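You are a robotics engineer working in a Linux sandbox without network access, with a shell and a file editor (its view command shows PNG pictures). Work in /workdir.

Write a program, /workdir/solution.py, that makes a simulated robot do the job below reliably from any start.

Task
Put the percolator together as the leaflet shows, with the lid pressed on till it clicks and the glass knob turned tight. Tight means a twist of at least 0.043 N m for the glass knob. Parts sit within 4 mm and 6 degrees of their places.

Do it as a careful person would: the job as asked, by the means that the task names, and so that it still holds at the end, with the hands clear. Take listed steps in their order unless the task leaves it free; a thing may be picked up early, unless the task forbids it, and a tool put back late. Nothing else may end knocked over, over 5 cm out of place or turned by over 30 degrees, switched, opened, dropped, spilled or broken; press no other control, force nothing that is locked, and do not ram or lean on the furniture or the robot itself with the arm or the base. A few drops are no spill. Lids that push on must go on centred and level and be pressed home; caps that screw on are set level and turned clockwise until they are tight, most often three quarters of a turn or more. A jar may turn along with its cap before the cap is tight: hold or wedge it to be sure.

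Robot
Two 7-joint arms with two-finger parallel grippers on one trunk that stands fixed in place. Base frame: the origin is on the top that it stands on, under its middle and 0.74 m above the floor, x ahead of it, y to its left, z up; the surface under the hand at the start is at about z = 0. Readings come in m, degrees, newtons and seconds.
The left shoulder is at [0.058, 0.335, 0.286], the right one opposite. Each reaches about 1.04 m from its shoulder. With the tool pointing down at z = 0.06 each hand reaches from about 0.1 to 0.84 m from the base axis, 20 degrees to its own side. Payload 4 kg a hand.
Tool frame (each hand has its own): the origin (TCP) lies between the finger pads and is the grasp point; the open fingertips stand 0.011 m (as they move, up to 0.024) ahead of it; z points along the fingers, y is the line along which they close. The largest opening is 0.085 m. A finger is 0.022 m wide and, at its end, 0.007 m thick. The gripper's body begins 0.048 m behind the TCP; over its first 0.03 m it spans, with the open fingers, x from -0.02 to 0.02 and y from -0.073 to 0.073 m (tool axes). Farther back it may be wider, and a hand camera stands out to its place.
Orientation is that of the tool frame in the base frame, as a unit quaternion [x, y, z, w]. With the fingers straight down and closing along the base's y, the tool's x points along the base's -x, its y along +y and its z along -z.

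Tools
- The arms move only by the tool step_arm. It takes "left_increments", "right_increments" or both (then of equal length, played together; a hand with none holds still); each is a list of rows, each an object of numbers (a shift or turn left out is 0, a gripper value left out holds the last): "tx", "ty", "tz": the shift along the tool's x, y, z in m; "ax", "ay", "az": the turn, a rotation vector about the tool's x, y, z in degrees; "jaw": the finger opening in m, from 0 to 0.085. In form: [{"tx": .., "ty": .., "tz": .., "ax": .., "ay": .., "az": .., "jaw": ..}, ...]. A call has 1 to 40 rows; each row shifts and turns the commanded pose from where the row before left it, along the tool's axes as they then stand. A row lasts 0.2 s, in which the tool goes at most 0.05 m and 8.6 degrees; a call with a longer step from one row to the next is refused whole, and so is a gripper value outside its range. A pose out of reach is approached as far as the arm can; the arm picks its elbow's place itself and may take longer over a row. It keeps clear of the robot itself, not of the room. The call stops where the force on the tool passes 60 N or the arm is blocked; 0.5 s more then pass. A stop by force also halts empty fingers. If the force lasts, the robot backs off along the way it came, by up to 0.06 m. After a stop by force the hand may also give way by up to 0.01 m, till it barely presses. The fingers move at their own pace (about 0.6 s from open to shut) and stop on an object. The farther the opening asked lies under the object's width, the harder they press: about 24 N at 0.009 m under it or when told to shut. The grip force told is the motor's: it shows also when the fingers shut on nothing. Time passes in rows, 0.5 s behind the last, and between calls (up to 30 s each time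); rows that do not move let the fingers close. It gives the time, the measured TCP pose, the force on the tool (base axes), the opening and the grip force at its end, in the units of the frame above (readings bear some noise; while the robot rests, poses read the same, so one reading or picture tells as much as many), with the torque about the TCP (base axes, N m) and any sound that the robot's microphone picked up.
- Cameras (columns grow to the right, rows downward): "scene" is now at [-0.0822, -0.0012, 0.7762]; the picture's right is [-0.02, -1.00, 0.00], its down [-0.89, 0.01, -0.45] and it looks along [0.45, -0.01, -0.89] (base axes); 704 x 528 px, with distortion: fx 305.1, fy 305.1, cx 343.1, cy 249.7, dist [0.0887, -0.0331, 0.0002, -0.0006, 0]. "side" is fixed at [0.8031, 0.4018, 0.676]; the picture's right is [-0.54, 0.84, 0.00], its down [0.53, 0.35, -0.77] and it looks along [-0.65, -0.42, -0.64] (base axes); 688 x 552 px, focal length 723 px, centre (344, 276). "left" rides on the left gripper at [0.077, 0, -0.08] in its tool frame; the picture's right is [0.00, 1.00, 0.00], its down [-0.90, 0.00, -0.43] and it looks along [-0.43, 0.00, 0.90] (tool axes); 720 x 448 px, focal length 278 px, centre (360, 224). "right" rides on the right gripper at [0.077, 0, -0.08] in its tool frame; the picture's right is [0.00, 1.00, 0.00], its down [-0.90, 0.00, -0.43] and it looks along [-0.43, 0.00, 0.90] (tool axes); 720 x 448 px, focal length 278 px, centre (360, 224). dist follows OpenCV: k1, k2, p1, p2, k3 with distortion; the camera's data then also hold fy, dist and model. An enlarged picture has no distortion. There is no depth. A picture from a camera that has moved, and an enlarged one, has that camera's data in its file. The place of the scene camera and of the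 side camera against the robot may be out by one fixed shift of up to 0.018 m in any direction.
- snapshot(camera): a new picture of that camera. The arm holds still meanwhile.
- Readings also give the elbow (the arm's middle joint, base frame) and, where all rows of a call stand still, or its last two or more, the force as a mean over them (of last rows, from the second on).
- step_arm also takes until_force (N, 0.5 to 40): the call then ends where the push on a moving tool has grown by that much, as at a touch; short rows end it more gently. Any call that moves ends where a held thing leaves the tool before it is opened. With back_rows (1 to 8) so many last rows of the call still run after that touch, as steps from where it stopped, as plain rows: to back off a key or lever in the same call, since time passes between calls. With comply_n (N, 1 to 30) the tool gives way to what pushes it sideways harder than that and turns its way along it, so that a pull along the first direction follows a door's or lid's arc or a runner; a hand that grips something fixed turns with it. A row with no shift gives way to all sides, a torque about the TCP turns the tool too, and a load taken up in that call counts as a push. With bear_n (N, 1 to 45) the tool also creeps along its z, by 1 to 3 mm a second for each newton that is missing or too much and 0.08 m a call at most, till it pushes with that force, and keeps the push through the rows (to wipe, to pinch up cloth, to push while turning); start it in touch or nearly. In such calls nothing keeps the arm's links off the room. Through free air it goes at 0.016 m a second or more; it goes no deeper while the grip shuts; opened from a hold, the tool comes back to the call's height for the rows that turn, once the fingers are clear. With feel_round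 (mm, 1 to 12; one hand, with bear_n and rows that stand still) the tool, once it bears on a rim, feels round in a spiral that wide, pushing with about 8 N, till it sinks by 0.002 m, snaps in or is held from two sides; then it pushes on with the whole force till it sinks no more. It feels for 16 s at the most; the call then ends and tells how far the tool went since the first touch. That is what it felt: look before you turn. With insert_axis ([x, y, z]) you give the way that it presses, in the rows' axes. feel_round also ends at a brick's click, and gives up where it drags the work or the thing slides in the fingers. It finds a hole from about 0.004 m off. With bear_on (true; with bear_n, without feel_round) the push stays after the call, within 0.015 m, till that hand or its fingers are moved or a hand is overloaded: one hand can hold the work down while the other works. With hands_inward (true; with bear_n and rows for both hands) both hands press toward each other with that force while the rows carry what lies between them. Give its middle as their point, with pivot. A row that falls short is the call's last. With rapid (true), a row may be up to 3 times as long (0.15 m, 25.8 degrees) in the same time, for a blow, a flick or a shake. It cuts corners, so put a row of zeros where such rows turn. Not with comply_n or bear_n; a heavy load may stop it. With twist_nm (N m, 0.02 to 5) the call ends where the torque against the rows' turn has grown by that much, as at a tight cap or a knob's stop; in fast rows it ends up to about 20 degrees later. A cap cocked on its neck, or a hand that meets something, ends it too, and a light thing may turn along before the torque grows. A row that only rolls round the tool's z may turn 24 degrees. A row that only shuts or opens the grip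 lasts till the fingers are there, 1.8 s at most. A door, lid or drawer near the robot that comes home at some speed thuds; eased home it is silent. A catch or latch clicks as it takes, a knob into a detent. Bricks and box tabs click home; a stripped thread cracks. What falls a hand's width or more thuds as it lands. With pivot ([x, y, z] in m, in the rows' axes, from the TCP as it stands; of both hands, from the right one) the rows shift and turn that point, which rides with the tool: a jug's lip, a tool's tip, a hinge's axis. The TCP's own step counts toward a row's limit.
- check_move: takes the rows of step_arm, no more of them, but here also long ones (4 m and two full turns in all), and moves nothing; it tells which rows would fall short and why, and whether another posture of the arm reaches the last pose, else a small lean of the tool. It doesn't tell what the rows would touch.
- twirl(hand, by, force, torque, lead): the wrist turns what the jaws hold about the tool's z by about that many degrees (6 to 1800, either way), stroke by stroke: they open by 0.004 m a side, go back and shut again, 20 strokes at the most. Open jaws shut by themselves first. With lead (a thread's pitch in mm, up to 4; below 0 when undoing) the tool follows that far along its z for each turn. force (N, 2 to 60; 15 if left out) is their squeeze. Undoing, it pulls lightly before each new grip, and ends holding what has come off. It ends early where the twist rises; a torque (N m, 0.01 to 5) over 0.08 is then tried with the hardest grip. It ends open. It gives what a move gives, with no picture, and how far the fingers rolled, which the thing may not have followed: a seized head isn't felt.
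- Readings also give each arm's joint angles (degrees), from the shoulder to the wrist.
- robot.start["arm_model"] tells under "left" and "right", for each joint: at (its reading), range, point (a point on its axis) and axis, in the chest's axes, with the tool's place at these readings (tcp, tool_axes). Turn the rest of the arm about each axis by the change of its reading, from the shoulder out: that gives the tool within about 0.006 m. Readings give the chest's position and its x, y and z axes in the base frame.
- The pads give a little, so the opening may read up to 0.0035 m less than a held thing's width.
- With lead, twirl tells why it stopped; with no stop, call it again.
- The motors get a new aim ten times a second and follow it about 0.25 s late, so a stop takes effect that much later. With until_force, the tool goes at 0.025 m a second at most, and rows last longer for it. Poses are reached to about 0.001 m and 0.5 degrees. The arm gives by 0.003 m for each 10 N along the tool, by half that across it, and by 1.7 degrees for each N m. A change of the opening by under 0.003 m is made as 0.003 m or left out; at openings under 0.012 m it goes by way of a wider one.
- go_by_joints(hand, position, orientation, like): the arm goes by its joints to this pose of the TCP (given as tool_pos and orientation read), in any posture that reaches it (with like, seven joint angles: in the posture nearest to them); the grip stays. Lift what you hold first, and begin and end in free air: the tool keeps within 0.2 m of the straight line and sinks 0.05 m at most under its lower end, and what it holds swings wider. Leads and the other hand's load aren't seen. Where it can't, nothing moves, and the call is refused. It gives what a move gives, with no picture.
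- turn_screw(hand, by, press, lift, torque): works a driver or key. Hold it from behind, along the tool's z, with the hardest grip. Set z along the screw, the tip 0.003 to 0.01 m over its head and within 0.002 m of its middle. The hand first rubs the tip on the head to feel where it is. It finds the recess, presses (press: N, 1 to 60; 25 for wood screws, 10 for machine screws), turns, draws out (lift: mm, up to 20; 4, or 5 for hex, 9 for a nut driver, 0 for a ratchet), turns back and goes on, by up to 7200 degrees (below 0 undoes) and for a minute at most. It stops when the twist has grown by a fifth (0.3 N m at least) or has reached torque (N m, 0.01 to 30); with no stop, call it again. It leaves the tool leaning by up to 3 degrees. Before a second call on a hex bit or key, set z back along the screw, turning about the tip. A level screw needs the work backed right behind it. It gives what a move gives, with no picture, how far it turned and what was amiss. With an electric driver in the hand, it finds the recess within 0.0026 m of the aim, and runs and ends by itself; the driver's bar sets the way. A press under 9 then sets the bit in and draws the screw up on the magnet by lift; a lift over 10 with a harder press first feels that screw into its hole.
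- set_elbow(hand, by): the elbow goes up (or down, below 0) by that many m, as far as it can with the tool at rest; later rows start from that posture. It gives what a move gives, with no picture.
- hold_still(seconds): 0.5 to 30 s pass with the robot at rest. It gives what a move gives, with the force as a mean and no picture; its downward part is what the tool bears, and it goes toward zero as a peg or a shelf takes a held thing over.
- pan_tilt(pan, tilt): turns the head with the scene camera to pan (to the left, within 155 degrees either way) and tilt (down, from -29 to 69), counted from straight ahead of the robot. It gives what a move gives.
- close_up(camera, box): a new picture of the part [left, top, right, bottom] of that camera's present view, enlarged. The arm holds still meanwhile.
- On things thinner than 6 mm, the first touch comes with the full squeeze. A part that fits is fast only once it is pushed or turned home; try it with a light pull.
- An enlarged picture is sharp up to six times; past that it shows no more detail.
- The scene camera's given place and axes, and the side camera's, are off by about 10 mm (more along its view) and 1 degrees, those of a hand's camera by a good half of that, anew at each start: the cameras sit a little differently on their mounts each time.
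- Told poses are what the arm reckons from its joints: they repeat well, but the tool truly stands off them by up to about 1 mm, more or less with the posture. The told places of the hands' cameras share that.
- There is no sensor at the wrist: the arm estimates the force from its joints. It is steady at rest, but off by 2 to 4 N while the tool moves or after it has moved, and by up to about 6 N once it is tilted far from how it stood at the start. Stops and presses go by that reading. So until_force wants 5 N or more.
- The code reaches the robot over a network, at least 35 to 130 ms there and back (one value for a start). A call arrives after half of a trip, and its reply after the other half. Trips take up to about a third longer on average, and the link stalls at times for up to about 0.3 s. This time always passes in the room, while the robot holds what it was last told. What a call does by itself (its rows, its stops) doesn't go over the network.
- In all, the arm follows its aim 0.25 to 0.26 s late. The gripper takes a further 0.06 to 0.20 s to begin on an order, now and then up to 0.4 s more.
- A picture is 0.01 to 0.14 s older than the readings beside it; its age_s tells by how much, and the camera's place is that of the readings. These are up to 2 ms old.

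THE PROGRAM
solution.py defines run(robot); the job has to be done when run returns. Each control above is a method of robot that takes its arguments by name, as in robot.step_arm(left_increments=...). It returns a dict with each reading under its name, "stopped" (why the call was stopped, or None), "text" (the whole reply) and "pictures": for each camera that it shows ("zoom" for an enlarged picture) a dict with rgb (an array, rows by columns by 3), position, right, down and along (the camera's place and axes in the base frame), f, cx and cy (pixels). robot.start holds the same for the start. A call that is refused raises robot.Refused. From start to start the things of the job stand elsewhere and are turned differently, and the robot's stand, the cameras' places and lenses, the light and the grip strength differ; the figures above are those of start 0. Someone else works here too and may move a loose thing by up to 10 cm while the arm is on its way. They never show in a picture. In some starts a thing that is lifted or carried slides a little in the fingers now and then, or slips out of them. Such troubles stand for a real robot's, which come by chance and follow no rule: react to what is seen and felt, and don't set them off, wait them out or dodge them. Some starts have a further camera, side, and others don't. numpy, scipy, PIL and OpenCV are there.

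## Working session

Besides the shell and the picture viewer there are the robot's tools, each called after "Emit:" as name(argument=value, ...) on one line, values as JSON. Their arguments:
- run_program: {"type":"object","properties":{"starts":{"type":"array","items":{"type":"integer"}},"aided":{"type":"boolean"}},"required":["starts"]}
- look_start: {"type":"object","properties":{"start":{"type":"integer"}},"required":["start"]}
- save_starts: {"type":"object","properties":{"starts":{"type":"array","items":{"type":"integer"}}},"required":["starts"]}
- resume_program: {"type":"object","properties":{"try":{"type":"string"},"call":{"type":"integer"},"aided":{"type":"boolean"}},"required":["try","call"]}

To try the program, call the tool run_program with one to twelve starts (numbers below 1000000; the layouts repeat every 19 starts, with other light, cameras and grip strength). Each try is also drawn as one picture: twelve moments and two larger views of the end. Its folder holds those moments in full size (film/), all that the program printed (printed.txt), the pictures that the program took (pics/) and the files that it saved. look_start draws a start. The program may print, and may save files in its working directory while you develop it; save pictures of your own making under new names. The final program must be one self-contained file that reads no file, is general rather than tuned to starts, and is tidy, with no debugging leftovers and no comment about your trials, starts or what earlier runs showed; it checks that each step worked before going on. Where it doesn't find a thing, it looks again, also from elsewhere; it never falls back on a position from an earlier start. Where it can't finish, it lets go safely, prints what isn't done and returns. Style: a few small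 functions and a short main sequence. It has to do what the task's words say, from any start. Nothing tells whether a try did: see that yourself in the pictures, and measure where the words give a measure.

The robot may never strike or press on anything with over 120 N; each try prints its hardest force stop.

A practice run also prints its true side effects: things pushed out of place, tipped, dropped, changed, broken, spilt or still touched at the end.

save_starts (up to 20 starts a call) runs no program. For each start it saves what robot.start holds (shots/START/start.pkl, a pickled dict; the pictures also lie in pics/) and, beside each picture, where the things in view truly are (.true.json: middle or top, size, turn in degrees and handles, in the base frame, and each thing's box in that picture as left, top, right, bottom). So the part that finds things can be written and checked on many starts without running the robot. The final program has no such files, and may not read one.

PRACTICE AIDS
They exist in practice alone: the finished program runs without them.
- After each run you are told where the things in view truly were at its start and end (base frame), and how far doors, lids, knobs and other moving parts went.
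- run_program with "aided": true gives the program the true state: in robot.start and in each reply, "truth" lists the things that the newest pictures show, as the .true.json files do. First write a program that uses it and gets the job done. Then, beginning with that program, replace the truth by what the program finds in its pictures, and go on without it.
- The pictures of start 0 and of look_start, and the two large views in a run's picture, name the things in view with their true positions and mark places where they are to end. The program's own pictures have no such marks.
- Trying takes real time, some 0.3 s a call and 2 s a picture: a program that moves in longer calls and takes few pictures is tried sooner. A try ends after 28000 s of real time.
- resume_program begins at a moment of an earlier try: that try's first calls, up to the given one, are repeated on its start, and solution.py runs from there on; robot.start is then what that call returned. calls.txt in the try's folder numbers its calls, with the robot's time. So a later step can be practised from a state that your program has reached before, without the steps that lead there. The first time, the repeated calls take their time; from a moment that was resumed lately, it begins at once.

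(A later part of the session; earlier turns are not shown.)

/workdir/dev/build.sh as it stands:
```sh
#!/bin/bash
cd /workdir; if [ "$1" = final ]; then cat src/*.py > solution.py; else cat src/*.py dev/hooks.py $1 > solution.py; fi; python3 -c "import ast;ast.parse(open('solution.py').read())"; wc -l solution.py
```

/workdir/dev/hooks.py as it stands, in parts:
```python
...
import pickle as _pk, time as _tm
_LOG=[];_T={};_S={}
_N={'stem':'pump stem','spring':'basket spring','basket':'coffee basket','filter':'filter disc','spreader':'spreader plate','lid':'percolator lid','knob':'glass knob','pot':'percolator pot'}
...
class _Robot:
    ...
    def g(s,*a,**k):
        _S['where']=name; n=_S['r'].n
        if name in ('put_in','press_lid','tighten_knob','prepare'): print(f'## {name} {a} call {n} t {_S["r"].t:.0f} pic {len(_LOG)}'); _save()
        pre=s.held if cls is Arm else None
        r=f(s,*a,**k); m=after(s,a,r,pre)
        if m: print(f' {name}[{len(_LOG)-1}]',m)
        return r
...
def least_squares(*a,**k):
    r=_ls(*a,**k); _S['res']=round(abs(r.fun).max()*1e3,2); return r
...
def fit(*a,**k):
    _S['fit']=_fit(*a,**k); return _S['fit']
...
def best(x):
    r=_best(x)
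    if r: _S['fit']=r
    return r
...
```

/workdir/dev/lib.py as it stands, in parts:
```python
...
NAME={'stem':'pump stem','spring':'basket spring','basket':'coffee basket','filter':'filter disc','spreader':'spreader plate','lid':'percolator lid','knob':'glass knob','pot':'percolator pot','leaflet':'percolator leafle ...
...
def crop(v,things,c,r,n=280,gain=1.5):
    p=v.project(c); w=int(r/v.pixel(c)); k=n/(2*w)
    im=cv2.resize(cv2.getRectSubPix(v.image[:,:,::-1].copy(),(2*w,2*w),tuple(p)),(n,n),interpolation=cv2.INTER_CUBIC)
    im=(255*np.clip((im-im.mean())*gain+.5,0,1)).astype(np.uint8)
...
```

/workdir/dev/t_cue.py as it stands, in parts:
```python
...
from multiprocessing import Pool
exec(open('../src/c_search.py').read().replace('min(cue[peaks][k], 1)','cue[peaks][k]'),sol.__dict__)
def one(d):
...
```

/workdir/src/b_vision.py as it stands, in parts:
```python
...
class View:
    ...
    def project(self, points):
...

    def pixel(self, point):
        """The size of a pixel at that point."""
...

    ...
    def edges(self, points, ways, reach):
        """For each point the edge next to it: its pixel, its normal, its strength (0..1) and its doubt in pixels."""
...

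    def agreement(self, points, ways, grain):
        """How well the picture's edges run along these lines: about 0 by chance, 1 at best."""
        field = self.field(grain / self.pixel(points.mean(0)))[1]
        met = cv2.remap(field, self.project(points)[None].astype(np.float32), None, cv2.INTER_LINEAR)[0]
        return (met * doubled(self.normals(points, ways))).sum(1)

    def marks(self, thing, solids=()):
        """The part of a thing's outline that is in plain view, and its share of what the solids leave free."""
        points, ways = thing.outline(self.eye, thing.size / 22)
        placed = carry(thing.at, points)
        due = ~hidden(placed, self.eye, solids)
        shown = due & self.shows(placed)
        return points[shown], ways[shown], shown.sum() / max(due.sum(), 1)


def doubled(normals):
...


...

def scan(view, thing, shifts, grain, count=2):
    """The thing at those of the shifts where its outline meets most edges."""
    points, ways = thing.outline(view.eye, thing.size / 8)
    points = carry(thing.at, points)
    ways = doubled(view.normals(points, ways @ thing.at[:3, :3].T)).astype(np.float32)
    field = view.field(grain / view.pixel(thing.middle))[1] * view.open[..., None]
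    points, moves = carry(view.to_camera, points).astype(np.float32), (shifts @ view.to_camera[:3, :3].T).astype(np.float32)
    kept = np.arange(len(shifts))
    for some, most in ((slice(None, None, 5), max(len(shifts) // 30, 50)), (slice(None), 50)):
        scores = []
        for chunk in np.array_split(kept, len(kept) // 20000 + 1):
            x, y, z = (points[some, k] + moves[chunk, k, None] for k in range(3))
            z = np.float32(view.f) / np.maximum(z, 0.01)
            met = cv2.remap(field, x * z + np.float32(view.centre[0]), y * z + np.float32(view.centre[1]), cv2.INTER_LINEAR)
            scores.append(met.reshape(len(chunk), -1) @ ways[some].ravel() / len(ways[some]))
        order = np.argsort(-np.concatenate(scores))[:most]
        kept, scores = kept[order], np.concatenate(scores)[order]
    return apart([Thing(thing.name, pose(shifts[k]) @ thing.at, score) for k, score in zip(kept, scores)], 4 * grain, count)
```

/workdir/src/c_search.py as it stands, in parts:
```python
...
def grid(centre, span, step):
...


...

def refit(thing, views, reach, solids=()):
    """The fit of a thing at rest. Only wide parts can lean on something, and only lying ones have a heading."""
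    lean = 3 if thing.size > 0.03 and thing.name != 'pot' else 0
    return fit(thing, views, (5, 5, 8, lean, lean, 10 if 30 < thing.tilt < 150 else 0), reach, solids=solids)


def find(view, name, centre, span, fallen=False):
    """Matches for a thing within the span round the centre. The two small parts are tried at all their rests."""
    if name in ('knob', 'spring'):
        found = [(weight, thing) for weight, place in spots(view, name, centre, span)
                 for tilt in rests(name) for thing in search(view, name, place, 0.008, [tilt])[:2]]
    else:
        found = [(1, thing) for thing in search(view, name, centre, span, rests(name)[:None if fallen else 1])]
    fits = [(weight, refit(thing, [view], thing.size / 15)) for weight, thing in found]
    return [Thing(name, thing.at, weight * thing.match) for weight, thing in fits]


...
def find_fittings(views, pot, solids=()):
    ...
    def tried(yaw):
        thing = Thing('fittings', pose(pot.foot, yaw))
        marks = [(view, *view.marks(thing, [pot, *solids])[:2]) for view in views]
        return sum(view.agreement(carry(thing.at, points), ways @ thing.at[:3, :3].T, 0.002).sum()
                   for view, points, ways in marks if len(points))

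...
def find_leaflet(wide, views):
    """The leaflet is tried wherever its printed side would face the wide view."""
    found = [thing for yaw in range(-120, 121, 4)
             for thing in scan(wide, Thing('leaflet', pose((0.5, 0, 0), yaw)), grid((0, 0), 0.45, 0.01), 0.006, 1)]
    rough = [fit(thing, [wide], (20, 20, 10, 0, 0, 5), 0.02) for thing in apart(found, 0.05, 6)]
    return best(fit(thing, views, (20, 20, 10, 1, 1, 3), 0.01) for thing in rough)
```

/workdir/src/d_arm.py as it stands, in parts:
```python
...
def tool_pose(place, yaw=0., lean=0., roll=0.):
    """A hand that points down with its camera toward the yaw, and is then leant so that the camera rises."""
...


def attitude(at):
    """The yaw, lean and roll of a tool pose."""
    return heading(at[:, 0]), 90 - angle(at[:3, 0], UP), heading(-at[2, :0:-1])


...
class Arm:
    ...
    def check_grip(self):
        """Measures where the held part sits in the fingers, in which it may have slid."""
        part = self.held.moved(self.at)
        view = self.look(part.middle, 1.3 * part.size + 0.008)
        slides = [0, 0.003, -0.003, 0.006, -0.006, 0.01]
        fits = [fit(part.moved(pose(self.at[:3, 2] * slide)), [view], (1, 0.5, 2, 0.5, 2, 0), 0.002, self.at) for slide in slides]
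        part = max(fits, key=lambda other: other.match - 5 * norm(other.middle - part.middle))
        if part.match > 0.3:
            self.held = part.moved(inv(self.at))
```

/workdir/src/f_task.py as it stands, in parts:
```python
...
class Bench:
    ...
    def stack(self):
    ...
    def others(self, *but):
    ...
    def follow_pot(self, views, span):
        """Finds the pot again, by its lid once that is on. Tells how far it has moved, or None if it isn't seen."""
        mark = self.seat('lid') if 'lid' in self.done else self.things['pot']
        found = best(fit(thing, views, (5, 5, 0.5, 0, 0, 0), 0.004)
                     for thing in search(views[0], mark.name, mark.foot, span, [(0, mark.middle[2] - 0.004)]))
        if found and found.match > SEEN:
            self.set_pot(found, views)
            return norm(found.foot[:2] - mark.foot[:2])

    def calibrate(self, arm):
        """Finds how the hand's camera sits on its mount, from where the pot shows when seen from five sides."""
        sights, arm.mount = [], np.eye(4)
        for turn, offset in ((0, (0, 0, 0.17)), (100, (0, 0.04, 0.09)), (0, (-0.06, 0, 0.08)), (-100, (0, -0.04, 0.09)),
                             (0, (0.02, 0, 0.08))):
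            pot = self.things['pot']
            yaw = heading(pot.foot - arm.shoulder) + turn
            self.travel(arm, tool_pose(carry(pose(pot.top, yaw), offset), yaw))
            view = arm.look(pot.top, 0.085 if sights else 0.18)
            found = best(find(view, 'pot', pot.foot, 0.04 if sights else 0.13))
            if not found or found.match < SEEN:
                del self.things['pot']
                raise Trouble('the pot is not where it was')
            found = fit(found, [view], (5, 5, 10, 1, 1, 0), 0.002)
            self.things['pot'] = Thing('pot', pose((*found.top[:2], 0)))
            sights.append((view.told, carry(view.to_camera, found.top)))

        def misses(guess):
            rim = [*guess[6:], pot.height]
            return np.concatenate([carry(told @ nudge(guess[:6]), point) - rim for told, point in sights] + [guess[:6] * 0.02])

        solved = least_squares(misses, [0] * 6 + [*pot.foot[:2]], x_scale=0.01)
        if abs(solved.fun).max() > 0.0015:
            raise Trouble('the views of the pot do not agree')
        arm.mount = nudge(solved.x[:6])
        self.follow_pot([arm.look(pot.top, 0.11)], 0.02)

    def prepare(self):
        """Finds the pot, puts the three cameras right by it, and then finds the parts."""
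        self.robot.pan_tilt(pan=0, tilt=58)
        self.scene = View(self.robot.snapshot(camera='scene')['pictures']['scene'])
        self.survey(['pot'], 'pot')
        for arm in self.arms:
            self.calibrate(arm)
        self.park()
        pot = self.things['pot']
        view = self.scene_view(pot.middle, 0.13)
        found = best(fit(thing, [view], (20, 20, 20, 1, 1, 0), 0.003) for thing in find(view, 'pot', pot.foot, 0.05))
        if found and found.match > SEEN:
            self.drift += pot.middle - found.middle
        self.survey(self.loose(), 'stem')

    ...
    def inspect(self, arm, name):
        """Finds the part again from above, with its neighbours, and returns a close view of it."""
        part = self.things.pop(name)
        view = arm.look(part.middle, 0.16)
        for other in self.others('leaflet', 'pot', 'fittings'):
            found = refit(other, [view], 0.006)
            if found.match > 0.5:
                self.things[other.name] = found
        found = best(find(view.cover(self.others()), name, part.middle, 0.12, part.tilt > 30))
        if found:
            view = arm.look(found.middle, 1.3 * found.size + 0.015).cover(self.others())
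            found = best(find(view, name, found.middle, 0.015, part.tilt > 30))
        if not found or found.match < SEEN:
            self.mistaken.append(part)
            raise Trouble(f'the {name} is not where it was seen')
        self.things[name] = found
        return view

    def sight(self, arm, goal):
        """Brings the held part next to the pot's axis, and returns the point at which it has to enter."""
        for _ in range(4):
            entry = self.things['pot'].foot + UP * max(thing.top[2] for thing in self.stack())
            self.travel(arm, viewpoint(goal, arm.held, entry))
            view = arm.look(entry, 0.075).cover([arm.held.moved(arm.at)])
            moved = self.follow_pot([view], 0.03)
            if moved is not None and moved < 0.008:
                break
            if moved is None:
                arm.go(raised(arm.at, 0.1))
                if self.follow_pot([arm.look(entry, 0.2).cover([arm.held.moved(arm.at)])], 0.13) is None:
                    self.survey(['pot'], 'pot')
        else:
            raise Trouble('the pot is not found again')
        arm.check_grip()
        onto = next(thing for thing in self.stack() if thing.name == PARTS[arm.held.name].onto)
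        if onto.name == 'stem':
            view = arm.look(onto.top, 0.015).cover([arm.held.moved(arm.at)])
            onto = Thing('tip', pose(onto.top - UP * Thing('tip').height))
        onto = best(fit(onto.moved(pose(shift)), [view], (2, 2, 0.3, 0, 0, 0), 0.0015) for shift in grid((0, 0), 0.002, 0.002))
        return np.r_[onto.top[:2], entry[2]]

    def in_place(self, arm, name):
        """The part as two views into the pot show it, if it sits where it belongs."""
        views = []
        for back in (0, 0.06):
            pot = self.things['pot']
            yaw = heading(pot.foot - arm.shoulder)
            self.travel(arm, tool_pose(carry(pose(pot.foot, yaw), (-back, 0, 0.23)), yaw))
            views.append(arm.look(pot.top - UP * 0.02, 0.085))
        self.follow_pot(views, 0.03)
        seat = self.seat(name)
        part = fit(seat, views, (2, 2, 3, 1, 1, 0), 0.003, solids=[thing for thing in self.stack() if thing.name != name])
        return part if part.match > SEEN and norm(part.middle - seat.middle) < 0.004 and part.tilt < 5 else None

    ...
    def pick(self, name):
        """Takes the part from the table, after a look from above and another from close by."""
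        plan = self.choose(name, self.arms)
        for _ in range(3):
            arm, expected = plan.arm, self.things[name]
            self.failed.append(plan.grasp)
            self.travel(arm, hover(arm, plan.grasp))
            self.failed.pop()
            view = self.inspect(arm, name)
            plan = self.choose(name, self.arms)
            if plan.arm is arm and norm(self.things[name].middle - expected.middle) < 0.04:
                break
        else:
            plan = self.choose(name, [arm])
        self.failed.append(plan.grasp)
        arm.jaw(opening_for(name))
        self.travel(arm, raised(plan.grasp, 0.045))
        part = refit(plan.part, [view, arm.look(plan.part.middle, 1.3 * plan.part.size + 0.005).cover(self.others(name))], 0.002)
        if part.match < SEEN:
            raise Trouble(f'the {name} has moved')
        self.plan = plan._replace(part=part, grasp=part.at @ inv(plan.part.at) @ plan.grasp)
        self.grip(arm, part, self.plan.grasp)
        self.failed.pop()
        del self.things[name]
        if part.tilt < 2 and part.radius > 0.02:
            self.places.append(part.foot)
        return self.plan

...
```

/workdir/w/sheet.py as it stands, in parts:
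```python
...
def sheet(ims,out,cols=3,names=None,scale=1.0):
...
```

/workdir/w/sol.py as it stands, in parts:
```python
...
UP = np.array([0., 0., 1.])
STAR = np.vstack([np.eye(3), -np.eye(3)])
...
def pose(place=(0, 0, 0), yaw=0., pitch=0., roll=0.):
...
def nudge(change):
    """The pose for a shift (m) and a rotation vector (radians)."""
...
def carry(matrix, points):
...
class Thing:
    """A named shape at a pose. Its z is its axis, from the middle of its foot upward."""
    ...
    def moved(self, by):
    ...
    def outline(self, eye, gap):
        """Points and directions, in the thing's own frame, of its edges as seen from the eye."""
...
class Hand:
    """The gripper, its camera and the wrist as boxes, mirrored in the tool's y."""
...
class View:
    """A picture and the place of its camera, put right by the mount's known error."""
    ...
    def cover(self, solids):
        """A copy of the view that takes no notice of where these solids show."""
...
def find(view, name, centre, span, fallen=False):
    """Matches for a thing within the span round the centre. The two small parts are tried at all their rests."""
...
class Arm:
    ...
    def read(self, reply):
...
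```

```bash
cd /workdir; sed -i 's/heading(-at\[2, :0:-1\])/heading(-at[2, [2, 1]])/' src/d_arm.py; dev/build.sh; cd dev; python3 -c "
from lib import *
print(attitude(tool_pose((0,0,0),30,20,-7)))"
```

```text
1154 solution.py
(np.float64(29.999999999999996), np.float64(19.99999999995829), np.float64(-7.000000000000008))
```

Emit:
run_program(starts=[4], aided=true)

```text
start 4: the program ran to its end; ended at 317 s after 202 calls; force stops 0; side effects: none; picture: runs/016_start4/film.png
truly, at the start (base frame, m): percolator pot middle [0.296, -0.025, 0.065], turned 118.0 degrees; pump stem middle [0.382, 0.313, 0.079], turned -104.0 degrees; basket spring middle [0.32, 0.29, 0.017], turned -78.0 degrees; coffee basket middle [0.301, 0.189, 0.033], turned -76.0 degrees; filter disc middle [0.413, 0.18, 0.016], turned 7.0 degrees; spreader plate middle [0.248, -0.227, 0.015], turned -88.0 degrees; percolator lid middle [0.388, -0.369, 0.022], turned 59.0 degrees; glass knob middle [0.242, -0.357, 0.024], turned -88.0 degrees; percolator leaflet middle [0.59, -0.053, 0.133], turned -85.0 degrees; percolator lid board middle [0.309, -0.284, 0.004], turned -88.0 degrees; percolator parts board middle [0.31, 0.273, 0.01], turned -86.0 degrees
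truly, at the end (base frame, m): percolator pot middle [0.296, -0.025, 0.065], turned 118.0 degrees; pump stem middle [0.382, 0.313, 0.079], turned -104.0 degrees; basket spring middle [0.32, 0.29, 0.017], turned -78.0 degrees; coffee basket middle [0.301, 0.189, 0.033], turned -76.0 degrees; filter disc middle [0.413, 0.18, 0.016], turned 7.0 degrees; spreader plate middle [0.248, -0.227, 0.015], turned -88.0 degrees; percolator lid middle [0.388, -0.369, 0.022], turned 59.0 degrees; glass knob middle [0.242, -0.357, 0.024], turned -88.0 degrees; percolator lid board middle [0.309, -0.284, 0.004], turned -88.0 degrees; percolator parts board middle [0.31, 0.273, 0.01], turned -86.0 degrees
## prepare () call 0 t 0 pic 0
 survey[7] 
      leaflet m0.92 [583.6, -60.1, 22.7] t0.4
      pot m0.00 [299.9, -46.0, 11.9] t0.0 err[-4.3, -5.6, 11.4] tt0
      fittings m0.64 [299.9, -46.0, 11.9] t0.0
 calibrate[13] left [3.1, -5.3, -2.0] [-0.96, -1.69, -0.07] res 1.21 pot m0.00 [303.7, -39.8, 0.0] t0.0 err[-0.5, 0.7, -0.5] tt0
the views of the pot do not agree
## prepare () call 40 t 67 pic 19
 survey[26] 
      leaflet m0.92 [583.6, -60.1, 22.8] t0.4
      fittings m0.80 [297.9, -45.8, 19.6] t0.0
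      pot m0.00 [297.9, -45.8, 19.6] t0.0 err[-6.3, -5.3, 19.1] tt0
 calibrate[32] left [1.5, -5.1, -2.4] [-0.91, -1.25, 0.01] res 1.06 pot m0.00 [304.0, -40.0, 0.0] t0.0 err[-0.2, 0.4, -0.5] tt0
the views of the pot do not agree
## prepare () call 80 t 129 pic 38
 survey[45] 
      leaflet m0.92 [583.6, -60.1, 22.8] t0.4
      fittings m0.62 [299.7, -46.1, 12.3] t0.0
      pot m0.00 [299.7, -46.1, 12.3] t0.0 err[-4.5, -5.7, 11.8] tt0
 calibrate[51] left [-0.8, -2.3, -2.7] [0.0, -0.49, 0.24] res 0.25 pot m0.00 [303.8, -39.9, 0.0] t0.0 err[-0.5, 0.5, -0.5] tt0
the views of the pot do not agree
## prepare () call 120 t 190 pic 57
 survey[64] 
      leaflet m0.92 [583.5, -60.0, 22.8] t0.4
      fittings m0.62 [299.5, -46.0, 12.7] t0.0
      pot m0.00 [299.5, -46.0, 12.7] t0.0 err[-4.7, -5.6, 12.2] tt0
 calibrate[70] left [2.0, -5.3, -2.3] [-0.99, -1.42, 0.05] res 0.78 pot m0.00 [303.9, -40.0, 0.0] t0.0 err[-0.4, 0.5, -0.5] tt0
the views of the pot do not agree
## prepare () call 160 t 251 pic 76
 survey[83] 
      leaflet m0.92 [583.6, -60.1, 22.8] t0.4
      fittings m0.62 [299.6, -46.1, 12.6] t0.0
      pot m0.00 [299.6, -46.1, 12.6] t0.0 err[-4.7, -5.6, 12.1] tt0
 calibrate[89] left [2.4, -4.8, -2.4] [-0.8, -1.46, 0.16] res 0.88 pot m0.00 [303.9, -40.1, 0.0] t0.0 err[-0.4, 0.4, -0.5] tt0
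the views of the pot do not agree
Not done: find the pot and its parts, put in the stem, put in the spring, put in the basket, put in the filter, put in the spreader, put in the lid, press the lid home, put in the knob, turn the knob tight
calls 202 t 317.3
```

```bash
cd /workdir/dev; export OMP_NUM_THREADS=1 OPENBLAS_NUM_THREADS=1; python3 - <<'E'
s=open('hooks.py').read()
s=s.replace("_LOG=[];","_F=open('dev.txt','w');_print=print\ndef print(*a,**k): _print(*a,file=_F,flush=True); (len(a)==1 and str(a[0])[0] not in ' #') and _print(*a)\n_LOG=[];")
open('hooks.py','w').write(s)
E
cat >> lib.py <<'E'
def load(run):
    d=sorted(glob.glob(f'/workdir/runs/{run}*'))[0]; L=pickle.load(open(d+'/log.pkl','rb'))
    for l in L: l['pic']['rgb']=cv2.imdecode(l['pic']['jpg'],1)[:,:,::-1]
    return L
def view(l,cover=True):
    if l['cam']=='scene': return View(l['pic'])
    at,op,mount,held=l['arms'][l['cam']]; v=View(l['pic'],mount)
    return v.cover([Hand(at,op)]) if cover else v
def held(l):
    at,op,mount,h=l['arms'][l['cam']]; return Thing(h[0],at@h[1])
def known(l): return {k:Thing(k,a) for k,a in l['things'].items()}
def truth(l,k):
    return next((t for t in l['truth'] or [] if t['name']==NAME[k]),None)
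E
cat > t1.py <<'E'
from lib import *
L=load('016'); ims=[]
for i in (8,9,10,11,12,14,15,16,17,18):
    l=L[i]; v=view(l); pot=known(l)['pot']
    f=best(find(v,'pot',pot.foot,0.04)); g=fit(f,[v],(5,5,10,1,1,0),0.002)
    print(i,round(f.match,2),(f.top*1e3).round(1),round(g.match,2),(g.top*1e3).round(1),round(g.tilt,1))
    ims.append(crop(v,[g],g.top-UP*.03,0.085,gain=1))
sheet(ims,'../w/a.png',5)
E
python3 t1.py
```

```text
8 0.86 [299.  -38.8 127.3] 0.87 [299.1 -38.7 127.2] 0.5
9 0.44 [302.9 -41.3 129.5] 0.77 [303.1 -43.6 128.3] 0.2
10 0.93 [299.8 -38.2 127.7] 0.93 [299.8 -38.1 127.8] 0.5
11 0.83 [306.  -36.  127.6] 0.83 [306.  -36.1 127.7] 0.4
12 0.81 [299.7 -38.8 128.1] 0.85 [299.8 -38.7 127.9] 0.6
14 0.85 [301.2 -37.  124.5] 0.87 [301.2 -37.  124.5] 0.1
15 0.54 [298.9 -44.4 129.9] 0.55 [299.5 -44.3 129.3] 0.4
16 0.94 [301.5 -37.1 125.5] 0.94 [301.5 -37.  125.5] 0.4
17 0.74 [307.  -38.3 127. ] 0.85 [307.1 -38.  125.1] 0.1
18 0.46 [302.2 -31.9 128.8] 0.52 [301.6 -33.2 127.7] 0.3
```

View /workdir/w/a.png

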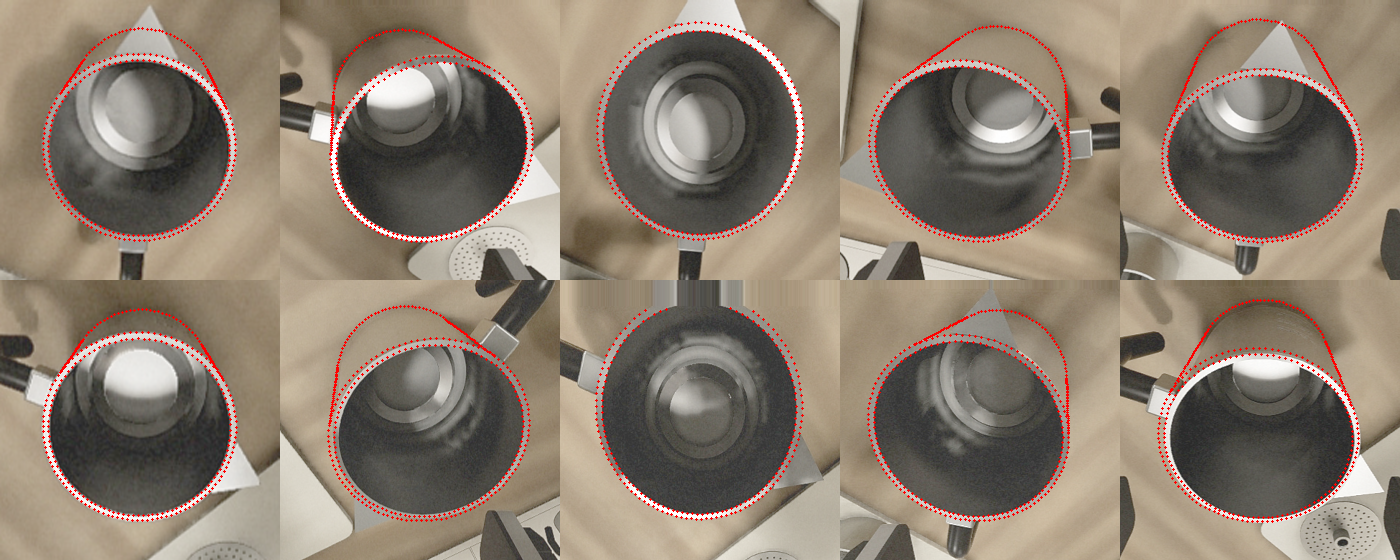

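```bash
cd /workdir; python3 - <<'E'
s=open('src/b_vision.py').read()
a=s.index('def fit'); b=s.index('def scan')
s=s[:a]+'''def fit(thing, views, slack, reach, steps=(), solids=(), frame=np.eye(4)):
    """The thing, drawn onto the edges within reach of its outline, with how well it then matches them.

    The slack (three shifts in mm, three turns in degrees) is given in the frame's axes and holds the change back.
    A second edge close by can trap the outline, so the fit also starts from each of the steps aside.
    """
    seen = [(view, *view.marks(thing, solids)) for view in views]
    seen = [sight for sight in seen if len(sight[1]) > 15]
    if not seen:
        return Thing(thing.name, thing.at)
    frame = np.c_[frame[:, :3], [*thing.middle, 1]]
    slack, local = np.r_[np.divide(slack[:3], 1000), np.radians(slack[3:])], inv(frame) @ thing.at

    def outlines(change):
        at = frame @ nudge(change * slack) @ local
        return at, [(view, carry(at, points), ways @ at[:3, :3].T) for view, points, ways, _ in seen]

    def across(change, normals):
        return (np.vstack([view.project(points) for view, points, _ in outlines(change)[1]]) * normals).sum(1)

    def drawn(change):
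        for near in np.geomspace(max(reach, 0.0006), 0.0006, 4):
            found = [view.edges(points, ways, near) for view, points, ways in outlines(change)[1]]
            pixels, normals, strength, doubt = map(np.concatenate, zip(*found))
            lie = across(change, normals)
            slope = np.array([across(change + step, normals) - lie for step in 1e-3 * np.eye(6)]) * 1e3 / doubt
            miss = (lie - (pixels * normals).sum(1)) / doubt
            for _ in range(6):
                weighted = slope * strength / (1 + miss ** 2) / 4
                step = np.linalg.solve(weighted @ slope.T + np.eye(6), weighted @ miss + change)
                change, miss = change - step, miss - step @ slope
        at, lines = outlines(change)
        met = np.concatenate([view.agreement(points, ways, 0.0003) for view, points, ways in lines])
        return Thing(thing.name, at, met.mean() * min(1, 2 * max(share for *_, share in seen)))

    starts = [np.r_[way * step / (abs(way) @ slack[:3]), 0, 0, 0] for step, way in product(steps, STAR) if abs(way) @ slack[:3] > step / 4]
    return max(map(drawn, [np.zeros(6), *starts]), key=lambda other: other.match - 5 * norm(other.middle - thing.middle))


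'''+s[b:]
open('src/b_vision.py','w').write(s)
s=open('src/c_search.py').read()
s=s.replace("def refit(thing, views, reach, solids=()):","def refit(thing, views, reach, steps=()):").replace("else 0), reach, solids=solids)","else 0), reach, steps)")
s=s.replace("refit(thing, [view], thing.size / 15))","refit(thing, [view], thing.size / 25, [thing.size / 25]))")
open('src/c_search.py','w').write(s)
s=open('src/d_arm.py').read()
a=s.index('        slides = '); b=s.index('        if part.match > 0.3')
s=s[:a]+'''        part = fit(part, [view], (1.6, 0.5, 3, 0.5, 2, 0), 0.002, (0.002, 0.004, 0.006, 0.009), frame=self.at)
'''+s[b:]
open('src/d_arm.py','w').write(s)
s=open('src/f_task.py').read()
s=s.replace("(5, 5, 0.5, 0, 0, 0), 0.004)","(5, 5, 0.5, 0, 0, 0), 0.002, [0.003])")
s=s.replace("(5, 5, 10, 1, 1, 0), 0.002)","(5, 5, 10, 1, 1, 0), 0.002, [0.002, 0.004])")
s=s.replace("(20, 20, 20, 1, 1, 0), 0.003)","(20, 20, 20, 1, 1, 0), 0.003, [0.003])")
s=s.replace("found = refit(other, [view], 0.006)","found = refit(other, [view], 0.003, [0.005])")
s=s.replace("onto = best(fit(onto.moved(pose(shift)), [view], (2, 2, 0.3, 0, 0, 0), 0.0015) for shift in grid((0, 0), 0.002, 0.002))","onto = fit(onto, [view], (2, 2, 0.3, 0, 0, 0), 0.0012, [0.001, 0.0025])")
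s=s.replace("(2, 2, 3, 1, 1, 0), 0.003, solids=[","(2, 2, 3, 1, 1, 0), 0.002, [0.002], [")
s=s.replace(".cover(self.others(name))], 0.002)",".cover(self.others(name))], 0.002, [0.002])")
open('src/f_task.py','w').write(s)
E
cd dev; export OMP_NUM_THREADS=1 OPENBLAS_NUM_THREADS=1; cat > t1.py <<'E'
from lib import *
L=load('016'); ims=[]
C=pickle.load(open('../w/cal8.pkl','rb')); print(C)
for k in range(5):
  for idx in ((8,9,10,11,12),(14,15,16,17,18)):
    S=[];M=[];t0=time.time()
    for i in idx:
        l=L[i+19*k]; v=view(l); pot=known(l)['pot']
        f=best(find(v,'pot',pot.foot,0.04)); g=fit(f,[v],(5,5,10,1,1,0),0.002,[0.002,0.004]); M+=[f.match,g.match]
        S.append((v.told,carry(v.to_camera,g.top)))
    r=least_squares(lambda x:np.concatenate([carry(t@nudge(x[:6]),p)-[*x[6:],.129] for t,p in S]+[x[:6]*0.02]),[0]*6+[.3,0],x_scale=.01)
    print(np.round(M,2),(r.x*1e3).round(1),(abs(r.fun).max()*1e3).round(2),round(time.time()-t0,1))
E
python3 t1.py
```

```text
{'left': array([ 0.00128526,  0.01080517, -0.00553605, -0.0003769 , -0.00276379,
       -0.00199251,  0.30353175, -0.03988671,  0.04943369,  0.12899971]), 'right': array([ 1.14883494e-03,  3.66451712e-03, -1.20999150e-04,  4.54152529e-03,
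        1.82220775e-03, -3.63397190e-03,  3.03872680e-01, -4.00395382e-02,
        4.96627835e-02,  1.29000083e-01])}
[0.86 0.87 0.77 0.83 0.93 0.93 0.83 0.83 0.81 0.85] [-1.200e+00 -2.400e+00 -2.600e+00  1.000e-01 -7.100e+00  3.100e+00
  3.036e+02 -3.980e+01] 0.46 1.9
[0.85 0.87 0.56 0.83 0.94 0.94 0.58 0.85 0.57 0.64] [ 3.50e+00  4.20e+00 -2.30e+00  1.12e+01  1.40e+00 -2.00e-01  3.04e+02
 -3.99e+01] 2.6 1.9
[0.85 0.86 0.78 0.85 0.93 0.94 0.82 0.83 0.82 0.85] [ -1.1  -1.8  -2.6   2.5  -7.2   3.1 303.6 -39.8] 0.27 2.0
[0.7  0.87 0.54 0.63 0.94 0.94 0.59 0.84 0.57 0.85] [  5.6   1.6  -3.   -3.2  -9.8  -3.  303.4 -39.8] 1.37 1.9
[0.86 0.88 0.77 0.81 0.93 0.93 0.83 0.85 0.82 0.84] [ -0.8  -2.3  -2.7   0.   -8.5   4.2 303.6 -39.9] 0.31 2.0
[0.86 0.87 0.6  0.83 0.91 0.93 0.83 0.83 0.53 0.7 ] [  4.3   2.8  -3.    4.2  -2.2  -6.3 303.9 -39.8] 1.59 1.9
[0.87 0.88 0.77 0.86 0.94 0.94 0.84 0.85 0.83 0.84] [ -1.1  -2.1  -2.6   0.8  -7.8   4.5 303.6 -39.8] 0.36 1.9
[0.71 0.86 0.55 0.82 0.92 0.93 0.55 0.82 0.51 0.88] [ 3.900e+00  1.400e+00 -3.600e+00 -4.600e+00  2.000e-01 -1.100e+00
  3.038e+02 -4.000e+01] 0.5 1.9
[0.87 0.88 0.77 0.82 0.94 0.94 0.84 0.84 0.83 0.84] [ -0.5  -1.6  -2.6   3.8  -9.6   5.2 303.5 -40.1] 0.3 1.8
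[0.7  0.87 0.54 0.6  0.6  0.93 0.55 0.82 0.59 0.86] [  7.2   2.2  -2.6   1.6 -16.  -14.  303.7 -39.8] 2.84 1.7
```

```bash
cd /workdir; python3 - <<'E'
s=open('src/b_vision.py').read()
a=s.index('    def agreement'); b=s.index('    def marks')
s=s[:a]+'''    def agreement(self, points, ways, grain, shifts=np.zeros((1, 3))):
        """For each shift, how well the picture's edges run along these lines: about 0 by chance, 1 at best."""
        field = self.field(grain / self.pixel(points.mean(0)))[1] * self.open[..., None]
        wanted = np.float32(doubled(self.normals(points, ways)).ravel() / len(points))
        points, scores = np.float32(carry(self.to_camera, points)), []
        for moves in np.array_split(np.float32(shifts @ self.to_camera[:3, :3].T), len(shifts) // 5000 + 1):
            x, y, z = (points[:, k] + moves[:, k, None] for k in range(3))
            column, row = (np.float32(self.f) * u / np.maximum(z, 0.01) + np.float32(c) for u, c in zip((x, y), self.centre))
            scores.append(cv2.remap(field, column, row, cv2.INTER_LINEAR).reshape(len(moves), -1) @ wanted)
        return np.concatenate(scores)

'''+s[b:]
s=s.replace("def fit(thing, views, slack, reach, steps=(), solids=(), frame=np.eye(4)):","def fit(thing, views, slack, reach, span=0., solids=(), frame=np.eye(4)):")
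s=s.replace("so the fit also starts from each of the steps aside.","so the fit also starts from the best shifts within the span.")
a=s.index("        at, lines = outlines(change)\n")
s=s[:a]+'''        at, lines = outlines(change)
        return Thing(thing.name, at, scores(lines, 0.0003, np.zeros((1, 3)))[0] * min(1, 2 * max(share for *_, share in seen)))

    starts = np.zeros((1, 3))
    if span:
        steps = [np.linspace(-far, far, 2 * min(int(far / 0.0005), 10) + 1) for far in np.minimum(span, 3 * slack[:3])]
        shifts = np.stack(np.meshgrid(*steps), -1).reshape(-1, 3)
        met = scores(outlines(np.zeros(6))[1], max(span / 15, 0.0003), shifts @ frame[:3, :3].T, 150) - 8 * norm(shifts, axis=1)
        starts = np.vstack([starts, peaks(shifts, met, 0.0015, 2)[0]])
    fits = [drawn(np.r_[start / slack[:3].clip(1e-9), 0, 0, 0]) for start in starts]
    return max(fits, key=lambda other: other.match - 5 * norm(other.middle - thing.middle))


def scores(lines, grain, shifts, most=5000):
    """The agreement over several views, at about so many points in each at most."""
    return np.average([view.agreement(points[some], ways[some], grain, shifts) for view, points, ways in lines
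                       for some in [slice(None, None, len(points) // most + 1)]], 0, [len(line[1]) for line in lines])


def peaks(shifts, met, gap, count):
    """The best shifts that lie this far apart, and their scores."""
    met, chosen = met.copy(), []
    while len(chosen) < count and met.max() > -1:
        chosen.append((shifts[met.argmax()], met.max()))
        met[norm(shifts - chosen[-1][0], axis=1) < gap] = -1
    return list(zip(*chosen))


def scan(view, thing, shifts, grain):
    """The thing at those of the shifts where its outline meets most edges."""
    points, ways = thing.outline(view.eye, thing.size / 8)
    lines = [(view, carry(thing.at, points), ways @ thing.at[:3, :3].T)]
    shifts = shifts[np.argsort(-scores(lines, grain, shifts, 40))[:max(len(shifts) // 30, 50)]]
    return [Thing(thing.name, pose(shift) @ thing.at, score)
            for shift, score in zip(*peaks(shifts, scores(lines, grain, shifts), 2 * grain, 2))]
'''
s=s.replace("if len(sight[1]) > 15]","if len(sight[1]) > 15]")
open('src/b_vision.py','w').write(s)
s=open('src/c_search.py').read()
s=s.replace("def refit(thing, views, reach, steps=()):","def refit(thing, views, reach, span):").replace("else 0), reach, steps)","else 0), reach, span)")
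s=s.replace("refit(thing, [view], thing.size / 25, [thing.size / 25]))","refit(thing, [view], thing.size / 30, thing.size / 8))")
s=s.replace("0.006, 1)]","0.006)]")
s=s.replace('''        return sum(view.agreement(carry(thing.at, points), ways @ thing.at[:3, :3].T, 0.002).sum()''','''        return sum(view.agreement(carry(thing.at, points), ways @ thing.at[:3, :3].T, 0.002)[0] * len(points)''')
open('src/c_search.py','w').write(s)
s=open('src/d_arm.py').read()
s=s.replace("0.002, (0.002, 0.004, 0.006, 0.009), frame","0.0015, 0.009, frame")
open('src/d_arm.py','w').write(s)
s=open('src/f_task.py').read()
s=s.replace("(5, 5, 0.5, 0, 0, 0), 0.002, [0.003])","(5, 5, 0.5, 0, 0, 0), 0.0015, 0.006)")
s=s.replace("(5, 5, 10, 1, 1, 0), 0.002, [0.002, 0.004])","(5, 5, 10, 1, 1, 0), 0.0015, 0.005)")
s=s.replace("(20, 20, 20, 1, 1, 0), 0.003, [0.003])","(20, 20, 20, 1, 1, 0), 0.003, 0.01)")
s=s.replace("0.003, [0.005])","0.003, 0.01)")
s=s.replace("0.0012, [0.001, 0.0025])","0.001, 0.004)")
s=s.replace("0.002, [0.002], [","0.0015, 0.004, [")
s=s.replace("0.002, [0.002])","0.0015, 0.004)")
open('src/f_task.py','w').write(s)
E
cd dev; export OMP_NUM_THREADS=1 OPENBLAS_NUM_THREADS=1; sed -i 's/0.002,\[0.002,0.004\]/0.0015,0.005/; s/; print(C)//' t1.py; sed -i '1a np.set_printoptions(suppress=True,linewidth=200)' lib.py; sed -i '2d' lib.py; echo 'np.set_printoptions(suppress=True,linewidth=200)' >> lib.py; python3 t1.py
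```

```text
[0.86 0.87 0.77 0.83 0.97 0.93 0.83 0.83 0.82 0.85] [ -1.3  -2.4  -2.6   0.1  -7.1   3.1 303.6 -39.8] 0.49 1.9
[0.87 0.87 0.83 0.83 0.92 0.94 0.85 0.85 0.86 0.86] [  3.7   1.5  -3.4  -4.    0.9  -5.1 303.7 -39.9] 0.48 1.9
[0.85 0.86 0.78 0.85 0.96 0.94 0.82 0.83 0.84 0.85] [ -1.1  -1.8  -2.6   2.5  -7.2   3.1 303.6 -39.8] 0.27 1.9
[0.88 0.87 0.84 0.83 0.92 0.94 0.84 0.84 0.84 0.85] [  4.3   0.9  -3.7  -5.8  -2.    0.  303.9 -39.9] 0.53 1.6
[0.86 0.88 0.77 0.81 0.97 0.93 0.83 0.85 0.83 0.84] [ -0.8  -2.3  -2.7   0.   -8.6   4.3 303.6 -39.9] 0.26 1.4
[0.88 0.87 0.84 0.83 0.9  0.93 0.83 0.83 0.86 0.86] [  4.3   1.4  -3.6  -3.4  -2.6  -3.1 303.9 -40. ] 0.51 1.5
[0.87 0.88 0.78 0.86 0.97 0.94 0.84 0.85 0.83 0.84] [ -1.1  -2.1  -2.6   0.9  -7.8   4.5 303.6 -39.8] 0.36 1.4
[0.88 0.86 0.82 0.82 0.91 0.93 0.81 0.82 0.88 0.88] [  3.8   1.4  -3.6  -4.8   0.3  -1.  303.8 -40. ] 0.5 1.5
[0.87 0.88 0.77 0.82 0.97 0.94 0.84 0.84 0.84 0.84] [ -0.5  -1.6  -2.6   3.9  -9.6   5.2 303.5 -40.1] 0.3 1.4
[0.88 0.87 0.83 0.83 0.9  0.93 0.82 0.82 0.86 0.86] [  4.    1.5  -3.6  -3.1  -0.3  -2.2 304.1 -40. ] 0.49 1.5
```

```bash
cd /workdir; dev/build.sh
```

```text
1174 solution.py
```

Emit:
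run_program(starts=[4], aided=true)

```text
start 4: the program ran to its end; ended at 607 s after 503 calls; force stops 0; side effects: none; picture: runs/017_start4/film.png
truly, at the start (base frame, m): percolator pot middle [0.296, -0.025, 0.065], turned 118.0 degrees; pump stem middle [0.382, 0.313, 0.079], turned -104.0 degrees; basket spring middle [0.32, 0.29, 0.017], turned -78.0 degrees; coffee basket middle [0.301, 0.189, 0.033], turned -76.0 degrees; filter disc middle [0.413, 0.18, 0.016], turned 7.0 degrees; spreader plate middle [0.248, -0.227, 0.015], turned -88.0 degrees; percolator lid middle [0.388, -0.369, 0.022], turned 59.0 degrees; glass knob middle [0.242, -0.357, 0.024], turned -88.0 degrees; percolator leaflet middle [0.59, -0.053, 0.133], turned -85.0 degrees; percolator lid board middle [0.309, -0.284, 0.004], turned -88.0 degrees; percolator parts board middle [0.31, 0.273, 0.01], turned -86.0 degrees
truly, at the end (base frame, m): percolator pot middle [0.296, -0.025, 0.065], turned 118.0 degrees; pump stem middle [0.304, -0.042, 0.075], turned -161.0 degrees; basket spring middle [0.305, -0.042, 0.057], turned -125.0 degrees; coffee basket middle [0.305, -0.041, 0.091], turned -107.0 degrees; filter disc middle [0.413, 0.182, 0.016], turned 10.0 degrees; spreader plate middle [0.248, -0.227, 0.015], turned -88.0 degrees; percolator lid middle [0.388, -0.369, 0.022], turned 59.0 degrees; glass knob middle [0.242, -0.357, 0.024], turned -88.0 degrees; percolator lid board middle [0.309, -0.284, 0.004], turned -88.0 degrees; percolator parts board middle [0.309, 0.273, 0.01], turned -86.0 degrees
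the spring has moved
the filter does not go in
the filter does not go in
the filter does not go in
the filter does not go in
the filter does not go in
Not done: put in the filter, put in the spreader, put in the lid, press the lid home, put in the knob, turn the knob tight
```

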